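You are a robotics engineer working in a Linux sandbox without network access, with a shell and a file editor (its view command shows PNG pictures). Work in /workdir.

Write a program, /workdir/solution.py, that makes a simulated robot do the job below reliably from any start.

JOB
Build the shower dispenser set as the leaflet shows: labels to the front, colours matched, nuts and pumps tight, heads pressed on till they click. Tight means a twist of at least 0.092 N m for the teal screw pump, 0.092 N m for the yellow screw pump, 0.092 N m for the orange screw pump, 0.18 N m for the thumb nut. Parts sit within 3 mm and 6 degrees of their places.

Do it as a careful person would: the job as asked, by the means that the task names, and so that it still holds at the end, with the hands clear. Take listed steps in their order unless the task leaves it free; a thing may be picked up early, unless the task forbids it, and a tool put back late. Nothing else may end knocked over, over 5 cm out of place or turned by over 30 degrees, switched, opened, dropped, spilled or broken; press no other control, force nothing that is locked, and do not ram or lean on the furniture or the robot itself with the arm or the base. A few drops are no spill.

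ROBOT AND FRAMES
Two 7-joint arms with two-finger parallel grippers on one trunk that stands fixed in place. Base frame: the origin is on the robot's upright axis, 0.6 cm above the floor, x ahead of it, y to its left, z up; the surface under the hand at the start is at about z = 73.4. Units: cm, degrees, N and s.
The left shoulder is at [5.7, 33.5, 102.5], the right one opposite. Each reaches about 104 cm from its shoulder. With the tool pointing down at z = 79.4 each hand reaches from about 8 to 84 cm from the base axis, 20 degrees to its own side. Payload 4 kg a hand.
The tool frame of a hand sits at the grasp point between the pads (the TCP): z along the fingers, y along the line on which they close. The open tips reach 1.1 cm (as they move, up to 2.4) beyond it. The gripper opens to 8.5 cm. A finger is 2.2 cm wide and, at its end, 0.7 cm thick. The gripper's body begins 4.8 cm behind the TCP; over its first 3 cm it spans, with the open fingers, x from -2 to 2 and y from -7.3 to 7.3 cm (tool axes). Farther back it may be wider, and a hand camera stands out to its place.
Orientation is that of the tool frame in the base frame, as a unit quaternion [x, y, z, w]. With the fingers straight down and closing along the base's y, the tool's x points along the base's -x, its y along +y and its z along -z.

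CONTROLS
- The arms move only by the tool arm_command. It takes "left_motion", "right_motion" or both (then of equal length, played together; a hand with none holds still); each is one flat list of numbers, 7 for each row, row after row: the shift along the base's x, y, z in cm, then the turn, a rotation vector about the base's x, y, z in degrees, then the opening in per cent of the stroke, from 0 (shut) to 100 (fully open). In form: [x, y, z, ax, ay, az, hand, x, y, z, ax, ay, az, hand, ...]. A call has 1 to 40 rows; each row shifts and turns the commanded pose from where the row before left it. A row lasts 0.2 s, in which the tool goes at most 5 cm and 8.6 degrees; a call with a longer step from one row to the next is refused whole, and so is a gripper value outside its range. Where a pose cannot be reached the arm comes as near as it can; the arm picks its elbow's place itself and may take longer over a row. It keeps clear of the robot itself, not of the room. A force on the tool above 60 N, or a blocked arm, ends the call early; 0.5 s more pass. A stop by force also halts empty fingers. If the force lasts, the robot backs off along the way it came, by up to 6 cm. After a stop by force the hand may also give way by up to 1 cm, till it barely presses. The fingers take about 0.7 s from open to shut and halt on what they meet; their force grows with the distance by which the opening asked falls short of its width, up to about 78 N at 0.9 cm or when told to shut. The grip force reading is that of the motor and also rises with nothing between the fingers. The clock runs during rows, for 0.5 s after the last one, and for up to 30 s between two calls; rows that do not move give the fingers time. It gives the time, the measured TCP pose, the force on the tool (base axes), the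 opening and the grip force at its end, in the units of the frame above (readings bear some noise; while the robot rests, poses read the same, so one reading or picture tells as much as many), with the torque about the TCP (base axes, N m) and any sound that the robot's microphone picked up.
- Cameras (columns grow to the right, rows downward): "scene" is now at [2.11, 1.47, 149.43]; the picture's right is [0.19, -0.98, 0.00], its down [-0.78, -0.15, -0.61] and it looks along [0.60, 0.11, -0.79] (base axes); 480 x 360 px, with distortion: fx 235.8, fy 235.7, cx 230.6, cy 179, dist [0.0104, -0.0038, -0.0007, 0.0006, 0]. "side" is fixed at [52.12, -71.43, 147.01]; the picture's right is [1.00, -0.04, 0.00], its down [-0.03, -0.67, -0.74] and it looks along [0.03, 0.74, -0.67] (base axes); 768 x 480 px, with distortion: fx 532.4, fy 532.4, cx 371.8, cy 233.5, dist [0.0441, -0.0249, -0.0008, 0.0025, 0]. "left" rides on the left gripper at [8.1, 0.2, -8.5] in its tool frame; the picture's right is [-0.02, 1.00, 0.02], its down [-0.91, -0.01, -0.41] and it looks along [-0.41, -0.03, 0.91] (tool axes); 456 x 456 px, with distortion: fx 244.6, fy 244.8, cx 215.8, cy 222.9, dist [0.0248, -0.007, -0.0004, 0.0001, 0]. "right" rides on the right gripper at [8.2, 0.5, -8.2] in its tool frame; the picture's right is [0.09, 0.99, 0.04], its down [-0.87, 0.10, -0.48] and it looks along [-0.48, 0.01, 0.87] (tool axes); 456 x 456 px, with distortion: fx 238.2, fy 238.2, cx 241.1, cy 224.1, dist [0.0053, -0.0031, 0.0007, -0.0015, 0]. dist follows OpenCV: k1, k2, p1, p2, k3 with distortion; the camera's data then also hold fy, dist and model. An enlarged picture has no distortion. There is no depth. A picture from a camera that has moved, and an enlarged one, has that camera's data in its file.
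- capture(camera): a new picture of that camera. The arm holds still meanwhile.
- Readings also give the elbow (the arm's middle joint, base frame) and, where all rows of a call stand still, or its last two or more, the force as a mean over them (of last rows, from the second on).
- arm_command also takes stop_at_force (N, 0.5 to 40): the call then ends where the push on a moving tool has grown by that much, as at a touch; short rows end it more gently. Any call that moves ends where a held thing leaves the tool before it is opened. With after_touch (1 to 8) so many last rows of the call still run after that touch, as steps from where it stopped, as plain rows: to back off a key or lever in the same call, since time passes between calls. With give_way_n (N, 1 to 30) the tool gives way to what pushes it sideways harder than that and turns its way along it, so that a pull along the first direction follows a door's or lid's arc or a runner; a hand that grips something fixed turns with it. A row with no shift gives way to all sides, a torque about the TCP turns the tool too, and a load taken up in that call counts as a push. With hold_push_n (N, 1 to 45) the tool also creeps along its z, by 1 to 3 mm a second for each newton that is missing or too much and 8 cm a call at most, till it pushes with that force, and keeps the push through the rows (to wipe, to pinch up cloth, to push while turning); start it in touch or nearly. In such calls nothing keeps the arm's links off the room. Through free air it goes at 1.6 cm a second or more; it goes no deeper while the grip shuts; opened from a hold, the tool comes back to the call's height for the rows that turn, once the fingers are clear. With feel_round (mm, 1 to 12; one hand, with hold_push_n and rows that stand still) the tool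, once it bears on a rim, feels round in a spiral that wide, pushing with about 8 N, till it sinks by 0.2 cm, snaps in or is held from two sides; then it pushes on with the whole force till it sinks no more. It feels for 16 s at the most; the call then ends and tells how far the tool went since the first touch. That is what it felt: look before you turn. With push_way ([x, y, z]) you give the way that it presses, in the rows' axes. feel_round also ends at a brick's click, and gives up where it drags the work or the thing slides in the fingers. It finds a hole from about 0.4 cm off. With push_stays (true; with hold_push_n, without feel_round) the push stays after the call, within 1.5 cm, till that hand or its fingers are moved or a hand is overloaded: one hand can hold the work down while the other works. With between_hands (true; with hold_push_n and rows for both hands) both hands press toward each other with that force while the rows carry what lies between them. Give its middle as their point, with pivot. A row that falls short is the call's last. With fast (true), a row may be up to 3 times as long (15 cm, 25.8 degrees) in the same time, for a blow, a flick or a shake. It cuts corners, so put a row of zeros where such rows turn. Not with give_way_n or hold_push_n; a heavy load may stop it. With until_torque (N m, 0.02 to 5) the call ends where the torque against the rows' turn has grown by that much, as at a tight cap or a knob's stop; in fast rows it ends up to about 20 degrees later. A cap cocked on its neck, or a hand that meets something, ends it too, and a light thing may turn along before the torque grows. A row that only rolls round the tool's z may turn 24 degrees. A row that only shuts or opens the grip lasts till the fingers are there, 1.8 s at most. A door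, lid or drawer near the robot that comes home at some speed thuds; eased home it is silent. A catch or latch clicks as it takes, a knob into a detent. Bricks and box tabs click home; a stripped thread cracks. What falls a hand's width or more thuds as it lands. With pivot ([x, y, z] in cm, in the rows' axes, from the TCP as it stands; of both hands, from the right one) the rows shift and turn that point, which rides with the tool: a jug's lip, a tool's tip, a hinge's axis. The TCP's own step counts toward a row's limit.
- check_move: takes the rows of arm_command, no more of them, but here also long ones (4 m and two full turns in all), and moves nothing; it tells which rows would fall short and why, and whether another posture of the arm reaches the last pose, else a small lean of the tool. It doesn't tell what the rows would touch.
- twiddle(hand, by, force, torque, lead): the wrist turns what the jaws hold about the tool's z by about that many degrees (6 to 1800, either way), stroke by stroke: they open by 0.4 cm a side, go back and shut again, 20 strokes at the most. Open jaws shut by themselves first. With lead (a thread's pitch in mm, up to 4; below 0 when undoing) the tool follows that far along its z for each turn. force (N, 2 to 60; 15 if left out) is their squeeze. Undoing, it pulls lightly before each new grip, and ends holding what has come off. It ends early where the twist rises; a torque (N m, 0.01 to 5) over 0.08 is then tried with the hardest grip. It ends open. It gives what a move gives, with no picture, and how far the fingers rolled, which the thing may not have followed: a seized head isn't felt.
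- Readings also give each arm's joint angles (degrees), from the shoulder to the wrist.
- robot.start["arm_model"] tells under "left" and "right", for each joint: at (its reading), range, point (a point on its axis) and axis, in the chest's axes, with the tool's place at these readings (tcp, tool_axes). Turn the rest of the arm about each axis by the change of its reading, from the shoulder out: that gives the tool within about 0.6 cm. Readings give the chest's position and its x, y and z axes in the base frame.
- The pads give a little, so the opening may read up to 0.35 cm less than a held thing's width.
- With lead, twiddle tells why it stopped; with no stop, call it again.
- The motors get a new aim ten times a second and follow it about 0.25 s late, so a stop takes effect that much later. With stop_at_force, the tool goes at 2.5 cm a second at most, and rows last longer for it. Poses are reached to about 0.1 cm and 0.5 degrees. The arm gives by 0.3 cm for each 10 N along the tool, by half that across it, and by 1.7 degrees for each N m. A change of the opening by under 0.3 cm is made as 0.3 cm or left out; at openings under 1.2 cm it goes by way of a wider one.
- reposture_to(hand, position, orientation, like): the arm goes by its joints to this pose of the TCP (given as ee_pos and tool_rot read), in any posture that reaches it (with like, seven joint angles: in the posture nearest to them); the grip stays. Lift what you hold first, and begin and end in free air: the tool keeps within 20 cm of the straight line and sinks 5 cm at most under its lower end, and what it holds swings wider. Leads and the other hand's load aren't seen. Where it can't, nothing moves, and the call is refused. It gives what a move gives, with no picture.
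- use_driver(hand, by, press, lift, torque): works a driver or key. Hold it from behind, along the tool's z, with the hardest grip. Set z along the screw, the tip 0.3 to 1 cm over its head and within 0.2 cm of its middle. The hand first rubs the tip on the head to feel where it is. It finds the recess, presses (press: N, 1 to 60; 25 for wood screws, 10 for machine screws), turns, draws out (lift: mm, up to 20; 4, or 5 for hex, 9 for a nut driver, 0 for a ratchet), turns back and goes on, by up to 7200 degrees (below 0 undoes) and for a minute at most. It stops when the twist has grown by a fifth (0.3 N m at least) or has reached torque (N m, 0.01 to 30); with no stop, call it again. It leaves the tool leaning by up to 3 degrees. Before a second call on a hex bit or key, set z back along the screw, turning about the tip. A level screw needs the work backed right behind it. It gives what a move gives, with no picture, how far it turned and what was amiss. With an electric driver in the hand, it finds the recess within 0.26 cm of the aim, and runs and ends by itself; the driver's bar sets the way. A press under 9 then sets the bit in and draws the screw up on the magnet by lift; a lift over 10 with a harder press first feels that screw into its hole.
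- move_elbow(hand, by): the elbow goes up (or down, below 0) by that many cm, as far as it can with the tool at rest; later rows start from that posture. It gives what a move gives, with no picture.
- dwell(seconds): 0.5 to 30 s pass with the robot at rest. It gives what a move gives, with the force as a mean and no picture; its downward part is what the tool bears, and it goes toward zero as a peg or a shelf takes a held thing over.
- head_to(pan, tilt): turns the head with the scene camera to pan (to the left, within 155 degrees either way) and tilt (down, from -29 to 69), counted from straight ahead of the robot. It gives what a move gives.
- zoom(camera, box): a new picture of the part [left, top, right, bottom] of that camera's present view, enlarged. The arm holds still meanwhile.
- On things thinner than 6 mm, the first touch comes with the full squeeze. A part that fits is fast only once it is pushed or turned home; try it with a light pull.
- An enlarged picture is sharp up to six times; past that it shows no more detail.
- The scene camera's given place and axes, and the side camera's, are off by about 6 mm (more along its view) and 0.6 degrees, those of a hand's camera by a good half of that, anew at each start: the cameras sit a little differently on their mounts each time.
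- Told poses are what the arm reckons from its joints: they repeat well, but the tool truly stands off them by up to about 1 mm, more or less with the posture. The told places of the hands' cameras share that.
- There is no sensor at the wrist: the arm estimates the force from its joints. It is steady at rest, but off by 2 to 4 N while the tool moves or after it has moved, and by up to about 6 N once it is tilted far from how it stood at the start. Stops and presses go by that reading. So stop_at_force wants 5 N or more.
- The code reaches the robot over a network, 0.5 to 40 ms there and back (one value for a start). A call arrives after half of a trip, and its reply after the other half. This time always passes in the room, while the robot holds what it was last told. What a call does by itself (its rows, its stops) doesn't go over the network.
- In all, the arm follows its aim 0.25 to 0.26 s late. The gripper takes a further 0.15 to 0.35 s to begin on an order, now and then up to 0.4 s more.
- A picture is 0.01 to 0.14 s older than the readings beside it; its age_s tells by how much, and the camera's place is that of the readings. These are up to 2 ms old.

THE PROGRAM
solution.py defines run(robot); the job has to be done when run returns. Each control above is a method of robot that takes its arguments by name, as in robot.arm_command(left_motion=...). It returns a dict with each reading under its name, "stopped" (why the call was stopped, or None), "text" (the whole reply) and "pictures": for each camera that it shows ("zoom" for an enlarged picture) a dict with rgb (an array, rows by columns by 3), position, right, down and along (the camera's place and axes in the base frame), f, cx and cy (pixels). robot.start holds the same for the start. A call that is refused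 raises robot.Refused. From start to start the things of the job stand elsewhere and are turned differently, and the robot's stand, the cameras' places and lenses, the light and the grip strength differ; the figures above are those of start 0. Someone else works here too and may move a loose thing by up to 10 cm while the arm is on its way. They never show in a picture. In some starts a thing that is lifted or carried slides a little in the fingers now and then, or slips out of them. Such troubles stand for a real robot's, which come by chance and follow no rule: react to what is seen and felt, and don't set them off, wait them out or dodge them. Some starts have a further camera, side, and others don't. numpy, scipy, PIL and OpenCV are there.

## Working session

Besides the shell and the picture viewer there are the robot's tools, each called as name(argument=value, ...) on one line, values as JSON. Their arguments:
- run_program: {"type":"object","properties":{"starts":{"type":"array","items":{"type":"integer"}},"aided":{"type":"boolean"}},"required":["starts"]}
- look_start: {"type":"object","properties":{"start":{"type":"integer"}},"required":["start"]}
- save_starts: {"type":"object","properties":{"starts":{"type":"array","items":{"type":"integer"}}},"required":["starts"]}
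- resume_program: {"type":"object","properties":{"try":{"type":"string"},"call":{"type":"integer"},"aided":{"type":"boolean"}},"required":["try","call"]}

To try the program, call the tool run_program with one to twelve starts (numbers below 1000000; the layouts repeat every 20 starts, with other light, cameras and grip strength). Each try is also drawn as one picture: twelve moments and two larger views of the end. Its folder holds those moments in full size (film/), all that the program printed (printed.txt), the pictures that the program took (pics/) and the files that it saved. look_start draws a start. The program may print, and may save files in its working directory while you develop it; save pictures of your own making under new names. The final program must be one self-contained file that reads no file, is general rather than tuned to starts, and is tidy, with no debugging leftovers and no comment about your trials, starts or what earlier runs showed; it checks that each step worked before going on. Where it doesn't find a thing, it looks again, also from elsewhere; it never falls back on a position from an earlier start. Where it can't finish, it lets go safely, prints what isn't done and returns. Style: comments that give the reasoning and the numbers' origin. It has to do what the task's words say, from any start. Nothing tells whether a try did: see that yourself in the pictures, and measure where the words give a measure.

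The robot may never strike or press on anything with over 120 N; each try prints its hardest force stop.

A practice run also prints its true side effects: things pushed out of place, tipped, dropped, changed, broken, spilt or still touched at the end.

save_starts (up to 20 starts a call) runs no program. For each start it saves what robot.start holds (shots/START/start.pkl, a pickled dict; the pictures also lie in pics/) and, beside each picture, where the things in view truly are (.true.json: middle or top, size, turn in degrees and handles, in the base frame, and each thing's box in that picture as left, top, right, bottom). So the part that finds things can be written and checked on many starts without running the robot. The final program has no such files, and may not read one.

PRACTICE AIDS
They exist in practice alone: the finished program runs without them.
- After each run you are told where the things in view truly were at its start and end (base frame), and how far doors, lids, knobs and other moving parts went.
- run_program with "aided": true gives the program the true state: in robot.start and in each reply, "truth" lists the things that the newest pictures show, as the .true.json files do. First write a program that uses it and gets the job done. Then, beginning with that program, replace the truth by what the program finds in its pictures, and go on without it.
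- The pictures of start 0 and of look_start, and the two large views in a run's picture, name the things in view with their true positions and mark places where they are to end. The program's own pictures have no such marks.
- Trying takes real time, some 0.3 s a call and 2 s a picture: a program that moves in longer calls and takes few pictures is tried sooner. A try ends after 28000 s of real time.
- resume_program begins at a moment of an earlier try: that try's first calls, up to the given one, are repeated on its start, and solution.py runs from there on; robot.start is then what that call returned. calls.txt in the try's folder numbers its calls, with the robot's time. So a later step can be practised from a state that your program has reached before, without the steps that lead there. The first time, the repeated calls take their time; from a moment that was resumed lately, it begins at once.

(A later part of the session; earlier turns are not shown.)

```bash
cd /workdir && cat src/h_job.py
```

```text
# ---------------------------------------------------------------- the job

NIP = 14            # degrees at the end of a stroke that are kept for trying whether a screw part is tight
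FIRM_PUSH = 44      # N: a push fit takes up to about 36, and the reading may be 6 off
HEAD_STICKS = 0.5   # cm over its seat: with half of its way on the stem behind it, a head stays on by itself


class Job(Lookout):
    """Takes the parts and builds them in."""

    def __init__(self, robot):
        super().__init__(robot)
        self.last_seen = self.arms[0].pose.p        # where the search for a lost part begins

    def take_hold(self, part, grasp):
        """Grip the part, looking at it from high up and again just over it: it may have been moved meanwhile."""
        bench, arm = self.bench, grasp.arm
        hold, part.tried = part.body.pose.inv() @ grasp.tool, (*part.tried, grasp.tool)
        self.travel(arm, bench.cruising(arm, grasp.tool))
        if arm.opening < STROKE:
            arm.grip(STROKE)
        self.look(arm, part, 2.0, 12)
        tool = part.body.pose @ hold
        over = part.body.corners[:, 2].max() + 0.4 - lowest_tip(tool, grasp.width)
        arm.move(arm.drawn_in(tool.raised(over + 0.5)))
        self.look(arm, part, 0.5, 3)
        tool = bench.off_floor(part.body.pose @ hold, grasp.width, part.body)
        arm.grip(grasp.width + grasp.spare)
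        arm.settle(arm.drawn_in(tool.raised(over)), 0.1)
        # The force reading drifts while the arm moves, so a first stop may be a false one.
        if not (arm.feel_to(tool, 0.5) or arm.feel_to(tool, 0.2)):
            if arm.pose.p[2] - tool.p[2] > 0.35:        # nearer than that, the tips have only touched the table
                raise Setback("a finger met something on the way down")
            tool = tool.at_height(arm.pose.p[2] + 0.1)
        arm.settle(tool, 0.06)
        # They close in two steps, because fingers that shut on nothing would reach down into the table.
        for opening in (grasp.width - 0.6, 0):
            arm.grip(opening)
            if abs(arm.width - grasp.width) > min(0.3, 0.7 * grasp.width):      # the pads give by about that much
                raise Setback("the fingers did not close on it squarely")
        arm.load, arm.source, part.body = part.body.at(arm.pose.inv() @ part.body.pose), part.body.pose, None

    def pick(self, part, grasp):
        arm = grasp.arm
        self.take_hold(part, grasp)
        if not arm.feel_to(arm.pose.raised(part.kind.lift_at(arm.source)), 0.5, 15):
            self.let_go(arm, part)
            raise Setback("it did not come up")

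    def see_load(self, arm, kind):
        """See how the part sits in the fingers now. Returns whether it was seen."""
        # The fit is made in a frame between the pads, with y along the closing line and z along the part's axis.
        frame = Pose([0, 0, 1.5], turn([0, bearing(arm.load.pose.R[[2, 0], 2]), 0]))
        view = self.view_of(arm, arm.load, arm.pose(arm.load.around(0.8)))
        views, load = [view.within(view.tool @ frame)], arm.load.at(frame.inv() @ arm.load.pose)
        # Flat sides lie square on the pads, but what is held by a round neck or body can spin.
        spin = 20 if kind in (HEAD, FLASK) and arm.width < 3 else 2 * bool(kind.period)
        still, share = align(load, views, [0.2, 0.2, 0.05, 1, 2, spin, 0], np.zeros(3))
        # It can slide two ways between the pads, and pitch. One picture tells that poorly, so it has to be evident.
        slid, slid_share = best_of(align(still, views, [far, 0.1, far, 1, 16 * far, spin, 0], np.zeros(3))
                                   for far in (0.5, 1.3))
        if max(share, slid_share) > 0.3:
            arm.load = load.at(frame @ (slid if slid_share > share + 0.05 else still).pose)
        return max(share, slid_share) > 0.3

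    def see_stand(self, arm, kind, seat):
        """See exactly where the stand is from the hand that is about to put something into it.

        The parts in it have some play; an enlarged view of the seat makes the one that matters count the most.
        """
        stand, radius = self.bench.stand, abs(kind.shape.corners[:, 0]).max() + 1.5
        near_seat = stand(seat.p + lattice((-radius, radius), (-radius, radius), (-1.5, 1.5)))
        views = [self.view_of(arm, stand), self.view_of(arm, stand, near_seat)]
        still, share = align(stand, views, [0.3, 0.3, 0, 0, 0, 0, 0])
        moved, moved_share = align(stand, views, [2, 2, 0, 0, 0, 8, 0], stand(seat.p))
        if max(share, moved_share) < 0.3:
            raise Setback("the stand has moved")
        self.bench.stand = moved if moved_share > share + 0.06 else still

    def seat_pose(self, seat):
        """A seat, which is given in the stand's model, in the base frame."""
        stand = self.bench.stand
        return Pose(stand(seat.p), stand.pose.R @ seat.R)

    def let_go(self, arm, part, by=0.9):
        """Open by a little only, since other parts are close; but past 1.2 cm, under which the jaws overshoot."""
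        part.body, arm.load = arm.load.at(arm.pose @ arm.load.pose), None
        arm.grip(max(arm.width + by, 1.3))

    def withdraw(self, arm, body):
        """Lift the open fingers clear of the body."""
        rise = body.corners[:, 2].max() + 1.2 - lowest_tip(arm.pose, arm.width)
        arm.feel_to(arm.drawn_in(arm.pose.raised(rise)), 0.5, 15)

    def set_down(self, arm, part, place):
        """Put the load down on the table, in this pose."""
        def aim():
            return self.bench.off_floor(place @ arm.load.pose.inv(), arm.width, arm.load.at(place))

        lift = part.kind.lift_at(place)
        self.travel(arm, aim().raised(lift + 1))
        self.see_load(arm, part.kind)
        arm.move(aim().raised(lift - 0.5), step=1)
        arm.settle(aim().raised(lift - 0.5))
        arm.feel_to(aim().raised(0.05), 0.15, 8)
        self.let_go(arm, part, 1.5)
        self.withdraw(arm, part.body)
        part.body = part.body.at(place)

    def put_back(self, arm, part):
        """Set the load down where it came from or, if that has failed, at the easiest free place."""
        bench, (place, arm.source) = self.bench, (arm.source, None)

        def is_clear(pose):
            return bench.room(pose(arm.load(arm.load.shape.samples[:, :3]))).min() > 0.3

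        # It has to come straight up out of whatever it is in; if it doesn't, it is left there.
        rise = next(by for by in itertools.count() if is_clear(arm.pose.raised(by)))
        if rise:
            arm.feel_to(arm.pose.raised(rise + 0.5), 0.5, 20)
        if not is_clear(arm.pose):
            return self.let_go(arm, part)
        if place is None:
            places = bench.free_places(part, arm.load.at(arm.pose @ arm.load.pose), int(part.kind is PUMP))
            place = min(places, key=lambda place: strain(arm, place @ arm.load.pose.inv(), 3))
        self.set_down(arm, part, place)

    def fetch(self, part, seats):
        """Take up the part so that it can go into one of the seats, setting it down on the way if need be."""
        bench, kind = self.bench, part.kind
        for _ in range(6):
            level, goals = upset(part.body.pose) * (kind is not PUMP), [self.seat_pose(seat) for seat in seats]
            if level or (kind is FLASK and not self.read_label(part)):
                grasp = bench.plan_move(part, bench.free_places(part, part.body, max(level - 1, 0)), False)
            else:
                grasp = bench.plan_move(part, goals, True)
            self.pick(part, grasp)
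            if grasp.goal in goals:
                return grasp.arm, seats[goals.index(grasp.goal)]
            self.set_down(grasp.arm, part, grasp.goal)
        raise Setback("it does not come to lie so that it can be put in")

    def aim(self, arm, seat):
        """The tool pose that has the load in its seat."""
        return self.seat_pose(seat) @ arm.load.pose.inv()

    def insert(self, arm, part, seat):
        """Carry the load to its seat, put it in and let go."""
        kind, above = part.kind, seat.raised(part.kind.entry + 0.4)
        self.travel(arm, self.aim(arm, above).raised(1.1))
        self.last_seen = self.seat_pose(seat).p
        for _ in range(3):
            if not self.see_load(arm, kind):
                raise Setback("it has shifted too far in the fingers")
            self.see_stand(arm, kind, seat)
            arm.move(self.aim(arm, above), step=1)
            arm.settle(self.aim(arm, above))
            if self.put_on_stem(arm, seat) if kind is HEAD else self.lower(arm, kind, seat.raised(kind.drop)):
                proud = (arm.pose.p[2] - self.aim(arm, seat).p[2]) * (kind in (NUT, PUMP, HEAD))
                self.let_go(arm, part, 0.5 if kind is GRID else 0.9)
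                part.body = part.body.at(self.seat_pose(seat).raised(proud))
                return
            arm.feel_to(arm.pose.at_height(self.aim(arm, above).p[2] + 1.1), 0.5, 20)
        raise Setback("it does not go in")

    def lower(self, arm, kind, seat):
        """Feel the part down into its seat; on a rim, try a little to each side. Returns whether it is in."""
        # A pump's thin tube has plenty of room in the neck; only the last 1.6 cm have to be true.
        if kind is PUMP and arm.feel_to(self.aim(arm, seat).raised(1.8), 0.5):
            arm.settle(self.aim(arm, seat).raised(1.8))
        # The seats leave about 0.1 cm of play, and the aim is good to about as much.
        nudges = [Pose()] * 2 + [Pose(0.13 * heading(angle)) for angle in (0, 180, 120, 300, 240, 60)]
        if kind is BAR:     # with one end on its stud, the other may miss by twice that
            nudges += [upright((0, 0, 0), yaw) for yaw in (0.5, -0.5, 1, -1)]
        for k, nudge in enumerate(nudges):
            if k == 1:
                self.see_load(arm, kind)
            aim = self.aim(arm, seat @ nudge)
            if k > 1:
                arm.settle(aim.at_height(arm.pose.p[2] + 0.2))
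            # A screw part is set right down on its thread; a pump's may begin up to a lead higher.
            arm.feel_to(aim.raised(-0.3 if kind.lead else 0.03), 0.12, 9 if k else 6)
            if arm.pose.p[2] - aim.p[2] < (0.6 if kind is PUMP else 0.25):
                return True
        return False

    def bear_down(self, arm, aim, enough):
        """Push a head down toward the aim, harder step by step, till it clicks or the push is `enough`."""
        asked, push = arm.pose, 0.0
        while not (self.link.clicked or push > FIRM_PUSH or asked.p[2] < aim.p[2] - 5 or enough(push)):
            # The arm gives by 0.6 to 1.4 cm for each 10 N, the more the farther it reaches, and it lets up
            # when it has given by 3 cm. So just short of that, what is left of the push comes in one step.
            given, row = arm.pose.p[2] - asked.p[2], step_between(arm.pose, aim)
            row[2] = -np.clip(given * (FIRM_PUSH / max(push, 1) - 1), 0.3, 2.2) if given > 2.5 else -0.3
            if arm.send([row])["stopped"]:
                return
            asked, push = asked.moved(row[:3]).turned(row[3:]), arm.reading("contact_force")[2]
        arm.send([step_between(asked, arm.pose) / 5] * 5)       # ease off, so as not to spring on letting go

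    def put_on_stem(self, arm, seat):
        """Work the gripped head onto its stem, as far as the pads' hold allows. Returns whether it is on."""
        def enough(push):
            """Pushed with over half the grip's force, the head slides and pitches between the pads.

            But it has to go on far enough to stick, which takes up to 16 N if it is rocked. A step adds up to 5 N.
            """
            loose = arm.pose.p[2] - aim.p[2] > HEAD_STICKS
            if loose and push > 7:
                arm.rock(arm.load.pose.p, 2)
            return push > max(0.4 * arm.reading("gripper_force") - 5, 16 * loose)

        arm.feel_to(self.aim(arm, seat), 0.1, 5)
        # Once it has clicked it turns only with the pump, so its spout has to point the right way first.
        self.see_load(arm, HEAD)
        aim = self.aim(arm, seat)
        if angle_between(aim, arm.pose, 360) > 3 or norm((aim.p - arm.pose.p)[:2]) > 0.25:
            return self.link.clicked
        self.bear_down(arm, aim, enough)
        return self.link.clicked or arm.pose.p[2] - aim.p[2] < HEAD.entry * arm.load.size

    def on_stem(self, part, place):
        """Whether a head sticks on its stem, wherever its spout points."""
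        off = part.body.pose.p - self.bench.stand(place)
        return norm(off[:2]) < 0.4 and abs(off[2]) < HEAD.entry and part.body.pose.tilt < 20

    def straighten(self, part, seat):
        """Grip a head that sticks part of the way on, turn it true and push again. Returns the arm that did it."""
        grasp = self.bench.plan(part, part.body.pose, [self.seat_pose(seat)], True)
        if grasp is None:
            raise Setback("neither arm can get at it")
        arm = grasp.arm
        self.take_hold(part, grasp)
        for _ in range(2):
            arm.settle(self.aim(arm, seat).at_height(arm.pose.p[2]))
            if self.put_on_stem(arm, seat):
                break
        self.let_go(arm, part)
        return arm

    def press_home(self, part, seat, at_hand):
        """Press on a head's top with the shut fingers till it clicks. Returns the arm that did it."""
        def amiss(_):
            """Whether it is seen to have swung round on its stem, or is gone from under the fingers."""
            view = self.view_of(arm, part.body, part.body.around(1.0))
            body, share = align(part.body, [view], [0.1, 0.1, 0.4, 0, 0, 10, 0])
            swung = share > 0.33 and abs(wrap(body.pose.yaw - self.bench.stand.pose.yaw)) > 3.5
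            return swung or arm.pose.p[2] < aim.p[2] - 0.4

        self.withdraw(at_hand, part.body)
        part.body = part.body.at(self.seat_pose(seat).at_height(part.body.pose.p[2]))
        arm, tool = self.bench.plan_pressing(part, at_hand)
        on_head, part.tried = part.body.pose.inv() @ tool, (*part.tried, tool)
        self.travel(arm, tool.raised(1.3))
        arm.grip(0)
        self.see_stand(arm, HEAD, seat)
        part.body = part.body.at(self.seat_pose(seat).at_height(part.body.pose.p[2]))
        aim = self.seat_pose(seat) @ on_head
        arm.settle(aim.raised(HEAD.entry + 0.2))
        arm.feel_to(aim.raised(-0.2), 0.1, 5)
        self.bear_down(arm, arm.pose.at_height(aim.p[2]), amiss)        # any move to the side would tilt it
        if not self.link.clicked:
            raise Setback("it has not clicked")
        return arm

    def screw(self, part, seat, at_hand):
        """Turn the part home, while the other hand keeps the light stand from turning. Returns the arm that did it."""
        proud = max(0, part.body.pose.p[2] - seat.p[2])
        grasp, stroke, brace = self.bench.plan_screwing(part, proud, at_hand)
        arm, helper, part.tried = grasp.arm, brace.arm, (*part.tried, brace.way[-1])
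        if arm is at_hand and min(arm.pose.tilt, grasp.tool.tilt) > 177:        # it only has to roll round the part
            arm.move(grasp.tool)
        else:
            if at_hand:
                self.withdraw(at_hand, part.body)
            self.travel(arm, arm.drawn_in(grasp.tool.at_height(part.body.corners[:, 2].max() + 3.2)))
            arm.grip(STROKE)
            believed = part.body.pose.p
            self.look(arm, part, 0.4, 0, max(0, proud - part.kind.drop))      # it may have sunk when it was let go
            grasp.tool = grasp.tool.moved(part.body.pose.p - believed)
            proud = max(0, part.body.pose.p[2] - seat.p[2])
            arm.grip(grasp.width + 1.2)
            arm.slip_to(grasp.tool)
        clear, beside, against = brace.way
        helper.grip(STROKE)
        self.cruise(helper, clear)
        helper.slip_to(beside)
        helper.settle(against, 0.06)
        self.turn_home(part, grasp, stroke, proud)
        helper.move(beside, clear, step=1)
        self.park(helper)
        return arm

    def turn_home(self, part, grasp, stroke, proud):
        """Screw the part, which stands `proud` over its seat, down in strokes, till it is surely tight."""
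        arm, lead, twists = grasp.arm, part.kind.lead * part.body.size, [0.0]
        lowest, home = grasp.tool.raised(-proud), part.body.pose.raised(-proud)
        axis = grasp.tool.inv()(part.body(part.kind.holds[0].point))
        tight = max(part.kind.tight, 0.14)      # less can't be told from a part that turns freely
        to_go = 360 * proud / lead + 1000       # the thread may need up to two turns to catch
        doubt = 0.15 + max(0, proud - part.kind.drop)       # of its height: within that it may be home at any moment
        while to_go > 0:
            arm.settle(lowest.raised(proud), 0.06, 2)
            went, far = 0.0, proud > lead * stroke / 360 + doubt
            if twists[-1] < tight:
                arm.grip(grasp.width - 0.35)        # about half the hardest grip is enough to run it down
                if far:
                    went = -arm.swivel(axis, -stroke, -lead * stroke / 360)
                else:
                    went = self.wind(arm, axis, stroke - NIP, lead, proud)
                proud = max(0, proud - lead * went / 360)
                part.body, part.fast = part.body.at(home.raised(proud)), True
            if far or (proud and went > stroke - 2 * NIP):
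                arm.grip(grasp.width + 0.8)
            else:
                twists.append(self.nip_up(arm, axis, grasp.width))
            # One measurement is good to 0.07 N m: it has to be three times that over the mark, or come twice.
            if twists[-1] > tight + 0.2 or min(twists[-2:]) > tight:
                return
            arm.swivel(axis, went)
            to_go -= went + NIP
        raise Setback("it does not get tight")

    def wind(self, arm, axis, angle, lead, proud):
        """Turn in short steps till the twist rises, following the thread by `proud` at most. Returns the angle.

        Between slipping pads the part would roll sideways and take the stand along. A stop by torque
        is no help: it turns the hand back a little, and so undoes the part.
        """
        went, twists = 0.0, [arm.twist] * 2
        while went < angle - 4 and twists[-1] < np.median(twists[-6:-1]) + 0.2:
            step = min(16, angle - went)
            went -= arm.swivel(axis, -step, -lead * step / 360 * (lead * went / 360 < proud))
            twists.append(arm.twist)
        return went

    def nip_up(self, arm, axis, width):
        """With the hardest grip turn on in small steps, let go and turn back. Returns the highest twist taken."""
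        def twist_after(angle):
            arm.swivel(axis, angle)
            return arm.twist

        arm.grip(0)
        wound, went = [arm.twist], 0
        # A tight part takes 0.2 N m more for each degree. Far more than is asked might strip the thread.
        while went < NIP and wound[-1] < 0.5:
            step = 2 if wound[-1] < 0.25 else 1
            wound.append(twist_after(-step))
            went += step
        held = abs(arm.width - width) < 0.35
        arm.grip(width + 0.8)
        if not held:
            raise Setback("it has slid out from between the pads")
        zero = np.mean([twist_after(went / 4 + wag) for wag in (1, -1, 1, -1)])
        # Each move puts the reading off anew, by 0.06 N m, so the highest of n is about 0.04 ln n too high.
        return max(wound) - 0.04 * np.log(len(wound)) - zero

    def sits(self, part, place, slack=0.0):
        """Whether the part is in its seat, within the job's 0.3 cm and 6 degrees, or at most `slack` above it."""
        seat, pose = self.seat_pose(Pose(place)), part.body.pose
        off = pose.p - seat.p
        return (norm(off[:2]) < 0.3 and -0.6 < off[2] < 0.28 + slack
                and angle_between(seat, pose, part.kind.period) < 6)

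    def check(self, arm, part, place):
        """Look at the part and the stand from two sides, or from three if in doubt."""
        bench, seat = self.bench, self.bench.stand.pose.inv() @ part.body.pose
        seat.p = np.array(place)
        # Telling the height takes viewpoints 60 degrees apart; at full stretch, the arm at hand doesn't have them.
        if sum(viewer is arm for viewer, _ in self.viewpoints(part.body.pose.p, [12])) < 4:
            arm = next(self.go_round(part.body.pose.p, (7, 12), np.zeros(3)))
        arm.move(bench.cruising(arm, arm.pose))
        arm.grip(STROKE)
        options = [pose for _, pose in self.viewpoints(part.body.pose.p, (12, 7, 2), [arm])]
        front = bench.stand.pose.R[:, 1] * -0.4 * (part.kind is FLASK)
        doubt = [0.4, 0.4, 0.6, 3, 3, 25 if part.kind is HEAD else 4 * bool(part.kind.period), 0]
        wide, close = [], []

        def merit(pose):
            """A good viewpoint is well away from the earlier ones, in front of a label, and quick to reach."""
            eye = pose(arm.mount.p)
            apart = min(12, *(norm(eye - view.pose.p) for view in close))
            return apart + front @ eye - abs(arm.roll(pose) - arm.roll_now) / 100

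        for _ in range(3):
            wide.append(self.view_of(arm, bench.stand, bench.stand.around(0.5)))
            close.append(self.view_of(arm, part.body, part.body.around(1.0)))
            if len(close) > 1:
                self.refit_stand(wide)
                part.body, share = align(part.body.at(self.seat_pose(seat)), close, doubt)
                if part.kind is FLASK:
                    votes = sum(self.label_votes(part, view) for view in close)
                    if votes[0] < -0.2 or votes[1:].max() > max(0.2, votes[0]):
                        raise Setback("its label is not at the front")
                if share > 0.35 and self.sits(part, place):
                    return
            if len(close) < 3 and options:
                self.travel(arm, max(options, key=merit))
        raise Setback("it does not sit right")

    def install(self, part, place):
        """Do whatever is still needed for the part to sit at this place on the stand, and check it."""
        kind, arm = part.kind, None
        if part.body is None or part in self.doubtful:
            self.find(part, self.last_seen, self.seat_pose(Pose(place)))
        self.last_seen = part.body.pose.p
        # Pulling at a part that is fast would lift the whole stand.
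        part.fast = (part.fast or self.link.clicked) and norm(part.body.pose.p - self.bench.stand(place)) < 1.5
        self.link.clicked = False
        in_place = part.fast or self.sits(part, place, (kind.drop + kind.lead) * bool(kind.lead))
        if in_place and kind is FLASK:
            in_place = self.read_label(part) and abs(wrap(part.body.pose.yaw - self.bench.stand.pose.yaw)) < 45
        if kind is HEAD and not part.fast and self.on_stem(part, place):
            arm = self.straighten(part, Pose(place))
        elif in_place:
            part.body = part.body.at(self.seat_pose(Pose(place)).at_height(part.body.pose.p[2]))
        else:
            period = 360 if kind is FLASK else kind.period or 30
            arm, seat = self.fetch(part, [upright(place, yaw) for yaw in range(0, 360, period)])
            self.insert(arm, part, seat)
        if kind.lead:
            arm = self.screw(part, self.seat_pose(Pose(place)), arm)
        elif kind is HEAD and not (part.fast or self.link.clicked):
            arm = self.press_home(part, Pose(place), arm)
        if arm:
            self.withdraw(arm, part.body)
        self.check(arm, part, place)
        stand = self.bench.stand
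        self.bench.stand = Body(stand.shape.holding(kind.shape, np.array(place)), stand.pose, stand.size)
        self.bench.things.remove(part)

    def steps(self):
        """The parts and their places on the stand, in the leaflet's order."""
        row = list(zip(self.order, (-PITCH, 0, PITCH)))
        return [("drip dish", (0, DISH_Y, PLATE)), ("bamboo grid", (0, DISH_Y, PLATE + DISH_FLOOR)),
                *((f"{colour} flask", (x, ROW_Y, PLATE)) for colour, x in row),
                ("lock bar", (0, ROW_Y, BAR_SEAT)),
                ("first thumb nut", (-POST_X, ROW_Y, BAR_SEAT + BAR_THICK)),
                ("second thumb nut", (POST_X, ROW_Y, BAR_SEAT + BAR_THICK)),
                *((f"{colour} pump", (x, ROW_Y, PUMP_SEAT)) for colour, x in row),
                *((f"{colour} head", (x, ROW_Y, HEAD_SEAT)) for colour, x in row)]

    def clear_hands(self, part):
        """Put back what is held, and lift the open fingers out of whatever they are at."""
        for arm in self.arms:
            if arm.load is not None:
                self.put_back(arm, part)
            if arm.opening < min(arm.width + 0.3, STROKE):
                arm.grip(max(arm.width + 0.8, 1.3))
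            if arm.pose.p[2] < self.bench.table + HEADROOM:
                ends = [arm.drawn_in(arm.pose.raised(3)), arm.pose.backed(3)]
                room = [self.bench.clearance(next(arm.legs([end], 0.7))[1:], arm.width).min() for end in ends]
                arm.feel_to(ends[np.argmax(room)], 0.5, 25)

    def persist(self, part, place):
        """Install the part; after a setback, take stock of the table and try again."""
        for attempt in range(12):
            try:
                if attempt:
                    self.clear_hands(part)
                    self.doubtful.add(part)
                    self.survey()
                return self.install(part, place)
            except Setback as setback:
                print(f"{part.name}: {setback}")
                if isinstance(setback, Slip):
                    self.last_seen = setback.place
        if part.kind is not HEAD:
            raise Setback(f"the {part.name} could not be fitted")
        self.clear_hands(part)      # nothing is built on a head, so the others can be fitted without it

    def get_ready(self):
        """Calibrate the cameras and find everything."""
        for _ in range(4):
            try:
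                for arm in self.arms:
                    self.calibrate(arm)
                return self.survey()
            except Setback as setback:
                print(setback)
        raise Setback("the things could not be made out")

    def unfitted(self):
        names = [name for name, _ in self.steps()] if self.order else self.things
        return [thing for thing in map(self.things.get, names) if thing in self.bench.things and thing.kind.holds]

    def stand_back(self):
        """Put down what is still held, and take both hands away from the work."""
        for _ in range(3):
            try:
                self.clear_hands(next(iter(self.unfitted()), None))
                return self.park_both()
            except Setback as setback:
                print(setback)


def run(robot):
    job = Job(robot)
    try:
        job.get_ready()
        for name, place in job.steps():
            job.persist(job.things[name], place)
    except Exception as trouble:        # whatever it is, the hands must end safely
        print(f"Giving up: {trouble}")
    job.stand_back()
    left = [part.name for part in job.unfitted()]
    print("Not fitted: " + ", ".join(left) if left else "The set is built.")
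```

```bash
cd /workdir && cat src/d_shapes.py && cat dev/log.py dev/x1.py dev/common.py
```

```text
# ---------------------------------------------------------------- shapes
#
# The gripper's measures are the stated ones, filled in from what the cameras show of it.

def pads_shape(width):
    """The edges of both finger pads that the hand's own camera sees, in the tool frame."""
    shape, tip = Shape(), tip_reach(width)
    heel, bend = tip - 3.75, tip - 0.5
    for side in (-1, 1):
        face, seam, back = (side * (width / 2 + depth) for depth in (0, 0.16, 0.665))
        for x, y in ((1.095, seam), (1.095, back), (-1.11, face)):
            shape.line((x, y, heel), (x, y, bend), 20)
        shape.line((-0.6, face, tip), (0.6, face, tip), 10)
        shape.line((0.595, face, bend), (0.595, back, bend), 10, 1, 0.5, (1, 0, 1))
        shape.line((1.095, seam, heel), (1.095, back, heel), 10)
        shape.line((-1.11, face, heel), (-1.11, seam, heel), 3)
    return shape


@functools.cache
def hand_balls(width):
    """Balls (rows of centre and radius) that cover the fingers, their links, the palm, the wrist and the camera."""
    tip, half = tip_reach(width), width / 2
    rods = [((0, 0, -11), (0, 0, -14), 4.2), ((0, 0, -17), (0, 0, -31), 5.0),
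            ((8.3, 0, -10), (7, 0, -13), 3.0), ((6, -2.5, -18), (6, 2.5, -18), 3.0)]
    for side in (-1, 1):
        rods += [((0, side * (half + 0.55), tip - 1.4), (0, side * (half + 0.85), tip - 3.6), 0.62),
                 ((side * 2.7, -1.8, -8.7), (side * 2.7, 1.8, -8.7), 1.6)]
        for x in (-0.75, 0, 0.75):
            rods.append(((x, side * (half + 0.33), tip - 0.4), (x, side * (half + 0.33), tip - 3.6), 0.35))
        for x in (-0.8, 0.8):
            knuckle = (x, side * (half + 2.3), tip - 5.2)
            rods += [((x, side * (half + 1), tip - 4.8), knuckle, 0.9), (knuckle, (x, side * 5.8, -8), 0.9)]
    return np.array([[*centre, radius] for a, b, radius in rods
                     for centre in np.linspace(a, b, int(norm(np.subtract(a, b)) / radius / 1.3) + 2)])


def hand_shape(width):
    """What the gripper hides from its camera, in the tool frame."""
    shape, tip = Shape(), tip_reach(width)
    shape.box(3.7, 4.2, -31.0, -7.5)
    for side in (-1, 1):
        shape.box(1.1, 0.34, tip - 3.8, tip, (0, side * (width / 2 + 0.33)))
        shape.box(0.8, 0.75, tip - 3.8, tip - 0.5, (0, side * (width / 2 + 0.75)))
        shape.box(1.9, 1.7, -8.0, tip - 3.8, (0, side * (width / 2 + 1.7)))
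    return shape


# The parts' measures (cm) were taken from close pictures of a set whose stand is 25.14 cm long.
# Sets differ by one common factor, which is fitted on the stand. Each frame has its origin in
# the middle of the part's foot, and the front toward -y.
PLATE = 0.98                        # top of the stand's plate: floor of the pockets and of the dish's frame
DISH_Y, ROW_Y = -2.906, 2.81        # middle lines of the dish, and of the pockets and posts
PITCH, POST_X = 6.19, 11.026        # from the middle pocket to the outer ones, and to the posts
DISH_FLOOR = 0.38
BAR_SEAT, BAR_THICK, STUD_TOP = 9.96, 0.5, 11.5
NECK_TOP = 10.81
RACK_TOP, REST_TOP = 9.87, 1.4      # where the pumps hang and the bar lies, as they are laid out
STEM_TOP, TUBE = 3.29, 8.5          # above and below a pump's origin, which is at the foot of its collar
PUMP_SEAT, HEAD_SEAT, HEAD_TOP = 10.53, 12.92, 1.83


def walls(shape, half_x, half_y, thick, top, at=(0, 0)):
    """Four walls round a hollow with these inner half sides."""
    for side in (-1, 1):
        shape.box(half_x + thick, thick / 2, 0, top, (at[0], at[1] + side * (half_y + thick / 2)))
        shape.box(thick / 2, half_y + thick, 0, top, (at[0] + side * (half_x + thick / 2), at[1]))


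def lattice(xs, ys, zs):
    return np.array(list(itertools.product(xs, ys, zs)), float)


def stand_shape():
    """A plate with the dish's frame, three pockets, and two posts with studs.

    The floor is as dark as the stand, which is told from it by the bare table all round.
    """
    shape = Shape(lattice((-11.7, -10, 10, 11.7), (-5, -3, -1, 1, 5), [PLATE]),
                  np.vstack([lattice((-15.5, 15.5), (-5, 0, 5), [0]), lattice((-12, -6, 0, 6, 12), (-9, 9), [0])]))
    shape.frame(12.57, 5.894, PLATE, (40, 24), rounding=0.19)
    shape.frame(12.57, 5.894, 0, (20, 12), rounding=0.19, facing=-1, weight=0.5)
    shape.box(12.47, 5.8, 0.05, PLATE - 0.04)
    shape.frame(8.8, 2.205, 1.17, (20, 8), (0, DISH_Y), 0.4)
    shape.frame(9.08, 2.485, 1.35, (20, 8), (0, DISH_Y), 0.4)
    walls(shape, 8.8, 2.205, 0.28, 1.17, (0, DISH_Y))
    for x in (-PITCH, 0, PITCH):
        shape.frame(2.576, 2.576, 3.49, (8, 8), (x, ROW_Y), 0.6)
        shape.frame(2.278, 2.278, 3.336, (8, 8), (x, ROW_Y), 0.4)
        walls(shape, 2.278, 2.278, 0.298, 3.336, (x, ROW_Y))
    for x in (-POST_X, POST_X):
        shape.drum(0.573, PLATE, BAR_SEAT, 20, (x, ROW_Y))
        shape.ring(0.573, BAR_SEAT, 16, (x, ROW_Y))
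        shape.drum(0.293, BAR_SEAT, STUD_TOP - 0.1, 6, (x, ROW_Y))
        shape.ring(0.19, STUD_TOP, 8, (x, ROW_Y))
    return shape


def dish_shape():
    shape = Shape(lattice(np.linspace(-8, 8, 9), (-1.4, 0, 1.4), [0.9]), lattice((-8, -4, 0, 4, 8), (-5, 5), [0]))
    shape.frame(8.703, 2.131, 1.37, (40, 16))
    shape.frame(8.41, 1.835, 1.27, (40, 16), weight=0.7)
    shape.frame(8.675, 2.1, 0.03, (30, 12), weight=0.5)
    shape.frame(8.41, 1.835, DISH_FLOOR, (30, 12), weight=0.4)
    walls(shape, 8.41, 1.835, 0.28, 1.27)
    shape.box(8.41, 1.835, 0, DISH_FLOOR)
    return shape


def grid_shape():
    """Three slats on two battens."""
    shape = Shape(lattice(np.linspace(-7.8, 7.8, 9), (-1.248, 0, 1.248), [1.3]))
    for y in (-1.248, 0, 1.248):
        shape.frame(8.26, 0.47, 1.33, (20, 8), (0, y))
        shape.frame(8.26, 0.47, 0.42, (14, 4), (0, y), 0.4)
        shape.box(8.26, 0.47, 0.42, 1.33, (0, y))
    for x in (-6.73, 6.73):
        shape.frame(0.56, 1.77, 0.02, (4, 8), (x, 0), 0.5)
        shape.box(0.56, 1.77, 0, 0.42, (x, 0))
        for y in (-0.624, 0.624):       # the battens as they show between the slats
            shape.frame(0.56, 0.06, 0.42, (0, 6), (x, y))
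    return shape


def bar_shape():
    """A flat strip with three holes for the necks and two for the studs."""
    shape = Shape(lattice((-11.8, -9.5, -8.3, -3.1, 3.1, 8.3, 9.5, 11.8), (-1.3, 0, 1.3), [BAR_THICK]),
                  lattice((-12, -6, 0, 6, 12), (-4.5, 4.5), [0]))
    shape.frame(12.266, 1.92, BAR_THICK, (50, 14))
    shape.frame(12.266, 1.92, 0, (40, 10), weight=0.5)
    shape.box(12.266, 1.92, 0, BAR_THICK)
    for z in (0, BAR_THICK):
        for x in (-PITCH, 0, PITCH):
            shape.ring(1.252, z, 30, (x, 0))
        for x in (-POST_X, POST_X):
            shape.ring(0.358, z, 16, (x, 0))
    return shape


def flask_shape():
    """A square body with rounded edges, and a neck."""
    shape = Shape(np.vstack([lattice((-1.3, 0, 1.3), (-1.3, 0, 1.3), [8.8]), lattice((-1.3, 1.3), (-1.3, 1.3), [1])]))
    half, rounding, shoulder = 2.21, 0.66, 8.98
    flat = half - rounding
    shape.frame(half, half, shoulder, (12, 12), rounding=rounding)
    shape.frame(half, half, 0, (8, 8), rounding=rounding, facing=-1, weight=0.4)
    for x, y in itertools.product((-flat, flat), repeat=2):
        shape.line((x, y, rounding), (x, y, shoulder - rounding), 20, 1, rounding, (x, y, 0))
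    shape.box(half, flat, rounding, shoulder - rounding)
    shape.box(flat, half, rounding, shoulder - rounding)
    shape.box(flat, flat, 0, shoulder)
    shape.drum(1.165, shoulder, NECK_TOP, 8)
    shape.ring(1.128, NECK_TOP, 24)
    shape.ring(0.912, NECK_TOP, 24)
    return shape


def nut_shape():
    shape = Shape(lattice((-0.55, 0.55), (-0.55, 0.55), (0.3, 1.1)))
    shape.drum(1.18, 0, 1.16, 6)
    for z, weight in ((1.16, 1.0), (0, 0.5)):
        shape.ring(1.2, z, 48, weight=weight)
        shape.ring(0.396, z, 24, weight=weight)
    return shape


def pump_shape():
    """A collar, with the stem above it and the dip tube below."""
    shape = Shape(np.vstack([lattice((-0.88, 0.88), (-0.88, 0.88), [0.5]), lattice((-0.7, 0.7), (-0.7, 0.7), [1.5])]))
    shape.drum(1.43, 0, 1.54, 8)
    shape.drum(1.252, 1.54, 1.74, 0)
    shape.ring(1.43, 0, 48, weight=0.6)
    shape.ring(1.43, 1.54, 48)
    shape.ring(1.252, 1.74, 48, weight=0.4)
    shape.drum(0.39, 1.74, STEM_TOP - 0.1, 10)
    shape.ring(0.39, 1.74, 16)
    shape.ring(0.39, STEM_TOP - 0.1, 16, weight=0.6)
    shape.drum(0.55, -1.6, 0, 4, weight=0.6)
    shape.drum(0.22, -TUBE, -2.0, 14, weight=0.6)
    shape.ring(0.22, -TUBE, 4, weight=0.4)
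    return shape


def head_shape():
    """A cap with a spout."""
    shape = Shape(np.vstack([lattice((-0.55, 0.55), (-0.55, 0.55), (0.4, 1.6)),
                             lattice([0], (-1.7, -2.3, -2.9), [1.4])]))
    shape.drum(1.053, 0, 1.70, 8)
    shape.drum(0.917, 1.70, HEAD_TOP, 0)
    shape.ring(1.053, 0, 40, weight=0.5)
    shape.ring(0.53, 0, 16, weight=0.5)
    shape.ring(1.053, 1.70, 40, weight=0.5)
    shape.ring(0.917, HEAD_TOP, 40)
    for x, z in itertools.product((-1, 1), repeat=2):
        shape.line((0.238 * x, -1.2, 1.37 + 0.153 * z), (0.238 * x, -3.15, 1.37 + 0.153 * z), 14, 1, 0.12, (x, 0, z))
    for z in (-1, 1):
        shape.line((-0.238, -3.15, 1.37 + 0.153 * z), (0.238, -3.15, 1.37 + 0.153 * z), 5, 1, 0.12, (0, -1, z))
    shape.box(0.33, 1.11, 1.125, 1.615, (0, -2.11))
    return shape


def rack_shape():
    """The wooden rack in which the pumps hang: a foot, two cheeks and a shelf."""
    shape = Shape(lattice((-8.5, -3.1, 3.1, 8.5), (-1.5, 0, 1.5), [RACK_TOP]))
    for half_y, foot, top in ((3.33, 0, 0.97), (2.1, 9.16, RACK_TOP)):
        shape.frame(9.19, half_y, top, (30, 10))
        shape.frame(9.19, half_y, foot, (20, 6), weight=0.5)
        shape.box(9.19, half_y, foot, top)
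    for x in (-1, 1):
        shape.box(0.49, 2.1, 0, RACK_TOP, (8.7 * x, 0))
        for y in (-2.1, 2.1):
            shape.line((9.19 * x, y, 1), (9.19 * x, y, 9.2), 12)
            shape.line((8.21 * x, y, 1), (8.21 * x, y, 9.2), 12)
    return shape


def rest_shape():
    """The wooden rest on which the lock bar is laid out."""
    shape = Shape(lattice((-8.9, 8.9), (-2.3, 0, 2.3), [REST_TOP]))
    for x in (-8.9, 8.9):
        shape.frame(0.6, 2.97, REST_TOP, (6, 20), (x, 0))
        shape.box(0.6, 2.97, 0, REST_TOP, (x, 0))
    shape.frame(8.3, 0.75, 0.42, (30, 0))
    shape.box(8.3, 0.75, 0, 0.42)
    return shape


def leaflet_shape():
    """The board lies in the x-y plane, its lower edge along x."""
    shape = Shape(np.vstack([lattice((-17, -2, 18), (2, 5, 8), [0]), lattice((-13.5, -4.5, 4.5), [23.5], [0])]))
    shape.frame(19.72, 14.1, 0, (40, 30), (0, 14.1))
    shape.frame(6.8, 3.15, 0, (24, 12), (9.5, 4.3))        # the dark view from above
    shape.box(19.72, 14.1, -4, 0, (0, 14.1))
    return shape


def carton_shape():
    """The carton of refill pouches: purple, but for a label over the lower part of its front."""
    shape = Shape(lattice((-5, -2.5, 0, 2.5, 5), (-3, 0, 2.5), [14.5]))
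    for z, weight in ((0, 0.5), (15.6, 1.0)):
        shape.frame(6.63, 3.75, z, (14, 10), weight=weight)
    for x, y in itertools.product((-6.63, 6.63), (-3.75, 3.75)):
        shape.line((x, y, 0), (x, y, 15.6), 14)
    shape.line((-6.63, -3.75, 12.5), (6.63, -3.75, 12.5), 14)
    shape.box(6.63, 3.75, 0, 15.6)
    return shape

np.set_printoptions(precision=2,suppress=True,linewidth=200)
import sys, traceback
_align=align; _N=[0]; _CALLS=[0]
def _draw(v,*bs):
    k=2 if v.rgb.shape[1]<700 else 1
    im=cv2.resize((255*(v.rgb/255.)**0.75).astype(np.uint8),None,fx=k,fy=k,interpolation=cv2.INTER_CUBIC)
    for b in bs:
        if b is None: continue
        _,pix,_,w=b.trace(v)
        for p in pix[w>0]: cv2.circle(im,tuple(int(x) for x in np.round(((p+.5)*k-.5)*16)),10*k,(255,0,0),-1,cv2.LINE_AA,4)
    return im
def align(body,views,doubt,pivot=None,paint=None):
    t=time.process_time(); b,q=_align(body,views,doubt,pivot,paint)
    who=sys._getframe(1).f_code.co_name
    if views[0].tool is None or who=='rated': return b,q
    _N[0]+=1
    print('   fit%03d %s q=%.2f'%(_N[0],who,q),'d',step_between(body.pose,b.pose),'at',b.pose.p,'yaw %.1f size %.3f %.1fs'%(b.pose.yaw,b.size,time.process_time()-t))
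    cv2.imwrite('fit%03d.jpg'%_N[0],np.hstack([_draw(v,b) for v in views[:4]])[...,::-1])
    return b,q
_adj=adjust_cameras
def adjust_cameras(body,cams):
    b,c=_adj(body,cams); print('adjust z %.2f size %.4f'%(b.pose.p[2],b.size),[turn_of(x.R) for x in c]); return b,c
_call=Link.call
VERBOSE=[False]; QUIET=[False]
def _logged(self,name,**a):
    r=_call(self,name,**a); _CALLS[0]+=1
    if name not in('zoom','capture'):
        odd=[l for l in r['text'].split('\n') if not l.startswith(('t:','left_','right_','chest','head pan','left joints allow','right joints allow'))]
        side=a.get('hand') or ('left' if 'left_motion' in a else 'right')
        if (odd and not (QUIET[0] and 'torque' in odd[0] and len(odd)==1)) or VERBOSE[0]: print('   #%d t=%.0f %s'%(_CALLS[0],r.get('t',0),name),{k:v for k,v in a.items() if 'motion' not in k},side[0],r.get(side+'_ee_pos'),'F',r.get(side+'_contact_force'),'M',r.get(side+'_moment'),'w',r.get(side+'_grip_width'),r.get(side+'_gripper_force'),' | '.join(odd).replace("the force on the tool changed by as much as was asked; the commanded pose now lies on the row's line, as far along as the tool got",'force'))
    return r
Link.call=_logged
def spy(cls,name,after):
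    f=getattr(cls,name)
    def g(self,*a,**k):
        r=f(self,*a,**k); after(self,r,*a); return r
    setattr(cls,name,g)
def pp(p): return '%s yaw %.0f tilt %.0f'%(p.p,p.yaw,p.tilt)
_V={}
spy(Lookout,'overview',lambda s,r:(_V.update(over=r),pickle.dump(dumpv(r),open('lastover.pkl','wb'))))
def _survey(s,r):
    _N[0]+=1; v=_V['over']
    cv2.imwrite('fit%03d.jpg'%_N[0],_draw(v,*s.bench.bodies())[...,::-1]); pickle.dump(dumpv(v),open('over%03d.pkl'%_N[0],'wb'))
    print('survey fit%03d'%_N[0],s.order,'missing',[t.name for t in s.bench.things if t.body is None],'doubtful',[t.name for t in s.doubtful])
spy(Lookout,'survey',_survey)
_unw=Arm.unwind
def _u(s,h):
    a=s.reading('joint angles'); _unw(s,h); print('UNWIND',s.side,a,s.reading('joint angles'))
Arm.unwind=_u
spy(Lookout,'locate_lying',lambda s,r,t,views,fallen,*a:print('%s(%d) %.2f'%(t.name,fallen,best_of(r)[1]),end='; '))
spy(Lookout,'recognise',lambda s,r,*a:print('best %.2f'%r[1],end='; '))
spy(Lookout,'tell_colours',lambda s,r,views:_V.update(views=views))
def _inspect(s,r,part,region,seat):
    r=r[0]
    if not any(s.viewpoints(np.r_[region.mean(0)[:2],s.bench.table],[22])): return
    _N[0]+=1; cv2.imwrite('fit%03d.jpg'%_N[0],np.hstack([_draw(v,r) for v in _V['views']])[...,::-1])
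    pickle.dump(([dumpv(v) for v in _V['views']],part.name,region,state(s)),open('insp%03d.pkl'%_N[0],'wb'))
    print('inspect fit%03d'%_N[0],part.name,r and pp(r.pose))
spy(Lookout,'inspect',_inspect)
spy(Bench,'route',lambda s,r,arm,end:arm.load and print('   route',[tuple(int(x) for x in p.p-[0,0,s.table]) for p in [arm.pose]+r]))
spy(Lookout,'label_votes',lambda s,r,part,v:print('   votes',r,[round(float(f),2) for _,_,f in s.faces_shown(part.body,v.pose.p,v.shows)]))
spy(Bench,'plan_move',lambda s,g,part,goals,*a:print('plan',part.name,g.arm.side,'cost %.1f w %.1f lean %.0f'%(g.cost,g.width,180-g.tool.tilt),'' if g.goal in goals else 'RELAY','to',pp(g.goal)))
spy(Bench,'plan_screwing',lambda s,r,part,proud,a:print('screw',r[0].arm.side,r[1],'lean %.0f'%(180-r[0].tool.tilt),'proud %.2f'%proud,'brace %.0f/%.0f,%.0f'%(norm(r[2].way[2].p-r[0].tool.p),180-r[2].way[2].tilt,np.degrees(np.arcsin((r[2].way[1].p-r[2].way[2].p)[2]/0.7)))))
_th=Job.turn_home
def _turn_home(s,part,grasp,*a):
    arm=grasp.arm; sw,gr=arm.swivel,arm.grip; tot=[0]; p0=part.body(part.kind.holds[0].point); ax=grasp.tool.inv()(p0)
    def yaws():
        T=s.link.now.get('truth') or []
        return ''.join('<%.0f>'%t['yaw'] for t in T if 'stand' in t['name'] or (('nut' in t['name'] or 'screw' in t['name']) and norm(np.array(t['centre'][:2])-part.body.pose.p[:2])<1))
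    def swivel(axis,angle,*b,**k):
        r=sw(axis,angle,*b,**k); tot[0]-=r*(angle<0)
        if angle<0: print('%s%.0f'%('%.0f:'%-r if r<-18 else '',100*arm.twist),end=' ')
        return r
    def grip(w):
        t=arm.twist; r=gr(w)
        if w>grasp.width: print('| total %.0f e%.2f'%(tot[0],norm((arm.pose(ax)-p0)[:2])),end='')
        else: print(' tw' if w else ' H',end=' ')
        return r
    arm.swivel,arm.grip=swivel,grip; QUIET[0]=True
    try: _th(s,part,grasp,*a)
    finally: del arm.swivel,arm.grip; QUIET[0]=False
Job.turn_home=_turn_home
spy(Job,'nip_up',lambda s,r,*a:print(' NIP %.2f'%r))
spy(Job,'lower',lambda s,r,arm,k,seat:print('   lower',r,step_between(s.aim(arm,seat),arm.pose),arm.reading('contact_force')))
spy(Bench,'plan_pressing',lambda s,r,part,a:print('prod',r[0].side,'lean %.0f aside %.0f reach %.0f'%(180-r[1].tilt,wrap(yaw_and_lean(r[1])[0]-part.body.pose.yaw-90),norm((r[1].p-r[0].shoulder)[:2]))))
spy(Job,'put_on_stem',lambda s,r,arm,seat:print("   press",r,s.link.clicked,step_between(s.aim(arm,seat),arm.pose),arm.reading('contact_force')))
spy(Job,'sits',lambda s,r,part,place,*a:a or print('check',part.name,r,pp(s.seat_pose(Pose(place)).inv()@part.body.pose)))
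_bd=Job.bear_down
def _bear(s,arm,aim,enough):
    send=arm.send; part=s.unfitted()[0]
    def tr():
        if 'truth' not in s.link.now: return ''
        arm.photo(); T=[t for t in s.link.now['truth'] if NAMES.get(t['name'])==part.name]
        return T and '<%.0f,%.0f,%.1f>'%(wrap(T[0]['yaw']-s.bench.stand.pose.yaw),T[0].get('tilt',0),T[0]['foot_top_z'][1]-s.bench.stand((0,0,HEAD_SEAT+HEAD_TOP))[2])
    def loud(rows):
        r=send(rows); d=step_between(aim,arm.pose); out.append('%s%.2f:%.0f(%.0f)%s'%('~'*(len(rows)==9),d[2],arm.reading('contact_force')[2],10*norm(d[3:]),tr())); return r
    arm.send=loud; out=['BEAR',part.name,arm.side,'grip %.0f'%arm.reading('gripper_force') if arm.load else 'tips',tr()]
    try: _bd(s,arm,aim,enough)
    finally: del arm.send; print(*out,s.link.clicked)
Job.bear_down=_bear
def state(job):
    b=job.bench; f=lambda x:None if x is None else (x.pose.p,x.pose.R,x.size)
    return dict(top=b.top,table=b.table,stand=f(b.stand),order=job.order,things={p.name:(f(p.body),p.fast) for p in b.things},doubtful=[t.name for t in job.doubtful],last=job.last_seen,
      arms=[(a.correction.p,a.correction.R,a.told_mount.p,a.told_mount.R,a.opening,f(a.load),a.source and (a.source.p,a.source.R)) for a in job.arms],calls=_CALLS[0],
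      now={k:v for k,v in job.link.now.items() if k!='pictures'})
def save(job,tag):
    pickle.dump(state(job),open(f'state_{tag}.pkl','wb'))
    print('== saved',tag,'call',_CALLS[0],'t',job.link.now['t'])
def restore(robot,path,d=None):
    import os
    d=d or pickle.load(open(path,'rb')); now=dict(robot.start)
    robot.start.update(pickle.load(open(os.path.dirname(path)+'/start.pkl','rb'))); job=Job(robot); job.link.now.update(d['now']); job.link.now.update({k:v for k,v in now.items() if k!='pictures'})
    g=lambda sh,x:None if x is None else Body(sh,Pose(x[0],x[1]),x[2])
    b=job.bench; b.table=d['table']; b.top=d['top']; job.order=d['order']; job.last_seen=d['last']; shape=STAND.shape
    for name,place in job.steps():
        if name not in d['things']: shape=shape.holding(job.things[name].kind.shape,np.array(place)); b.things.remove(job.things[name])
    b.stand=g(shape,d['stand']); job.doubtful={job.things[n] for n in d['doubtful']}
    d['things'].setdefault('rest',(None,0))
    for p in b.things: p.body=g(p.kind.shape,d['things'][p.name][0]); p.fast=bool(d['things'][p.name][1])
    left=[job.things[n] for n,_ in job.steps() if n in d['things']]
    for a,x in zip(job.arms,d['arms']):
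        a.correction=Pose(x[0],x[1]); a.told_mount=Pose(x[2],x[3]); a.opening=x[4]; a.load=None if x[5] is None else g(left[0].kind.shape,x[5]); a.source=x[6] and Pose(*x[6])
    _CALLS[0]=d['calls']
    return job
def quiet():
    sys.stdout=open('log.txt','w',buffering=1)
def say(*a):
    print(*a); print(*a,file=sys.__stderr__)
_inst=Job.install; _SB=[]
def _install(self,part,place):
    try: _inst(self,part,place)
    except Setback as e:
        _SB.append(f'{part.name}: {e}'); print('SETBACK',''.join(traceback.format_tb(e.__traceback__)[-3:]).replace('\n',' ')[:600])
        if isinstance(e,Slip): self.last_seen=e.place
        save(self,'sb%d'%len(_SB)); raise
    save(self,part.name.replace(' ','_'))
Job.install=_install
def finish(job,only=None):
    t0=time.time(); pickle.dump({k:v for k,v in job.link.robot.start.items()},open('start.pkl','wb'))
    try:
        if job.order is None: job.get_ready(); save(job,'ready')
        for name,place in job.steps():
            if job.things[name] in job.bench.things:
                job.persist(job.things[name],place)
                if name==only: break
        for a in job.arms: job.park(a)
        say('DONE',_SB,'%.0fs'%(time.time()-t0))
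    except Exception as e:
        print(traceback.format_exc()); say('FAILED',repr(e),_SB)
def run(robot):
    quiet(); finish(Job(robot))

import pickle, time
def dumpv(v):
    return dict(rgb=v.rgb,f=v.f,cx=v.centre[0],cy=v.centre[1],p=v.pose.p,R=v.pose.R,tp=None if v.tool is None else v.tool.p,tR=None if v.tool is None else v.tool.R,w=v.width)
def loadv(d):
    return View(d,Pose(d['p'],d['R']),None if d['tp'] is None else Pose(d['tp'],d['tR']),d['w'])
def cube(c,r):
    return np.array(c)+np.array(list(itertools.product((-1,1),repeat=3)))*r
```

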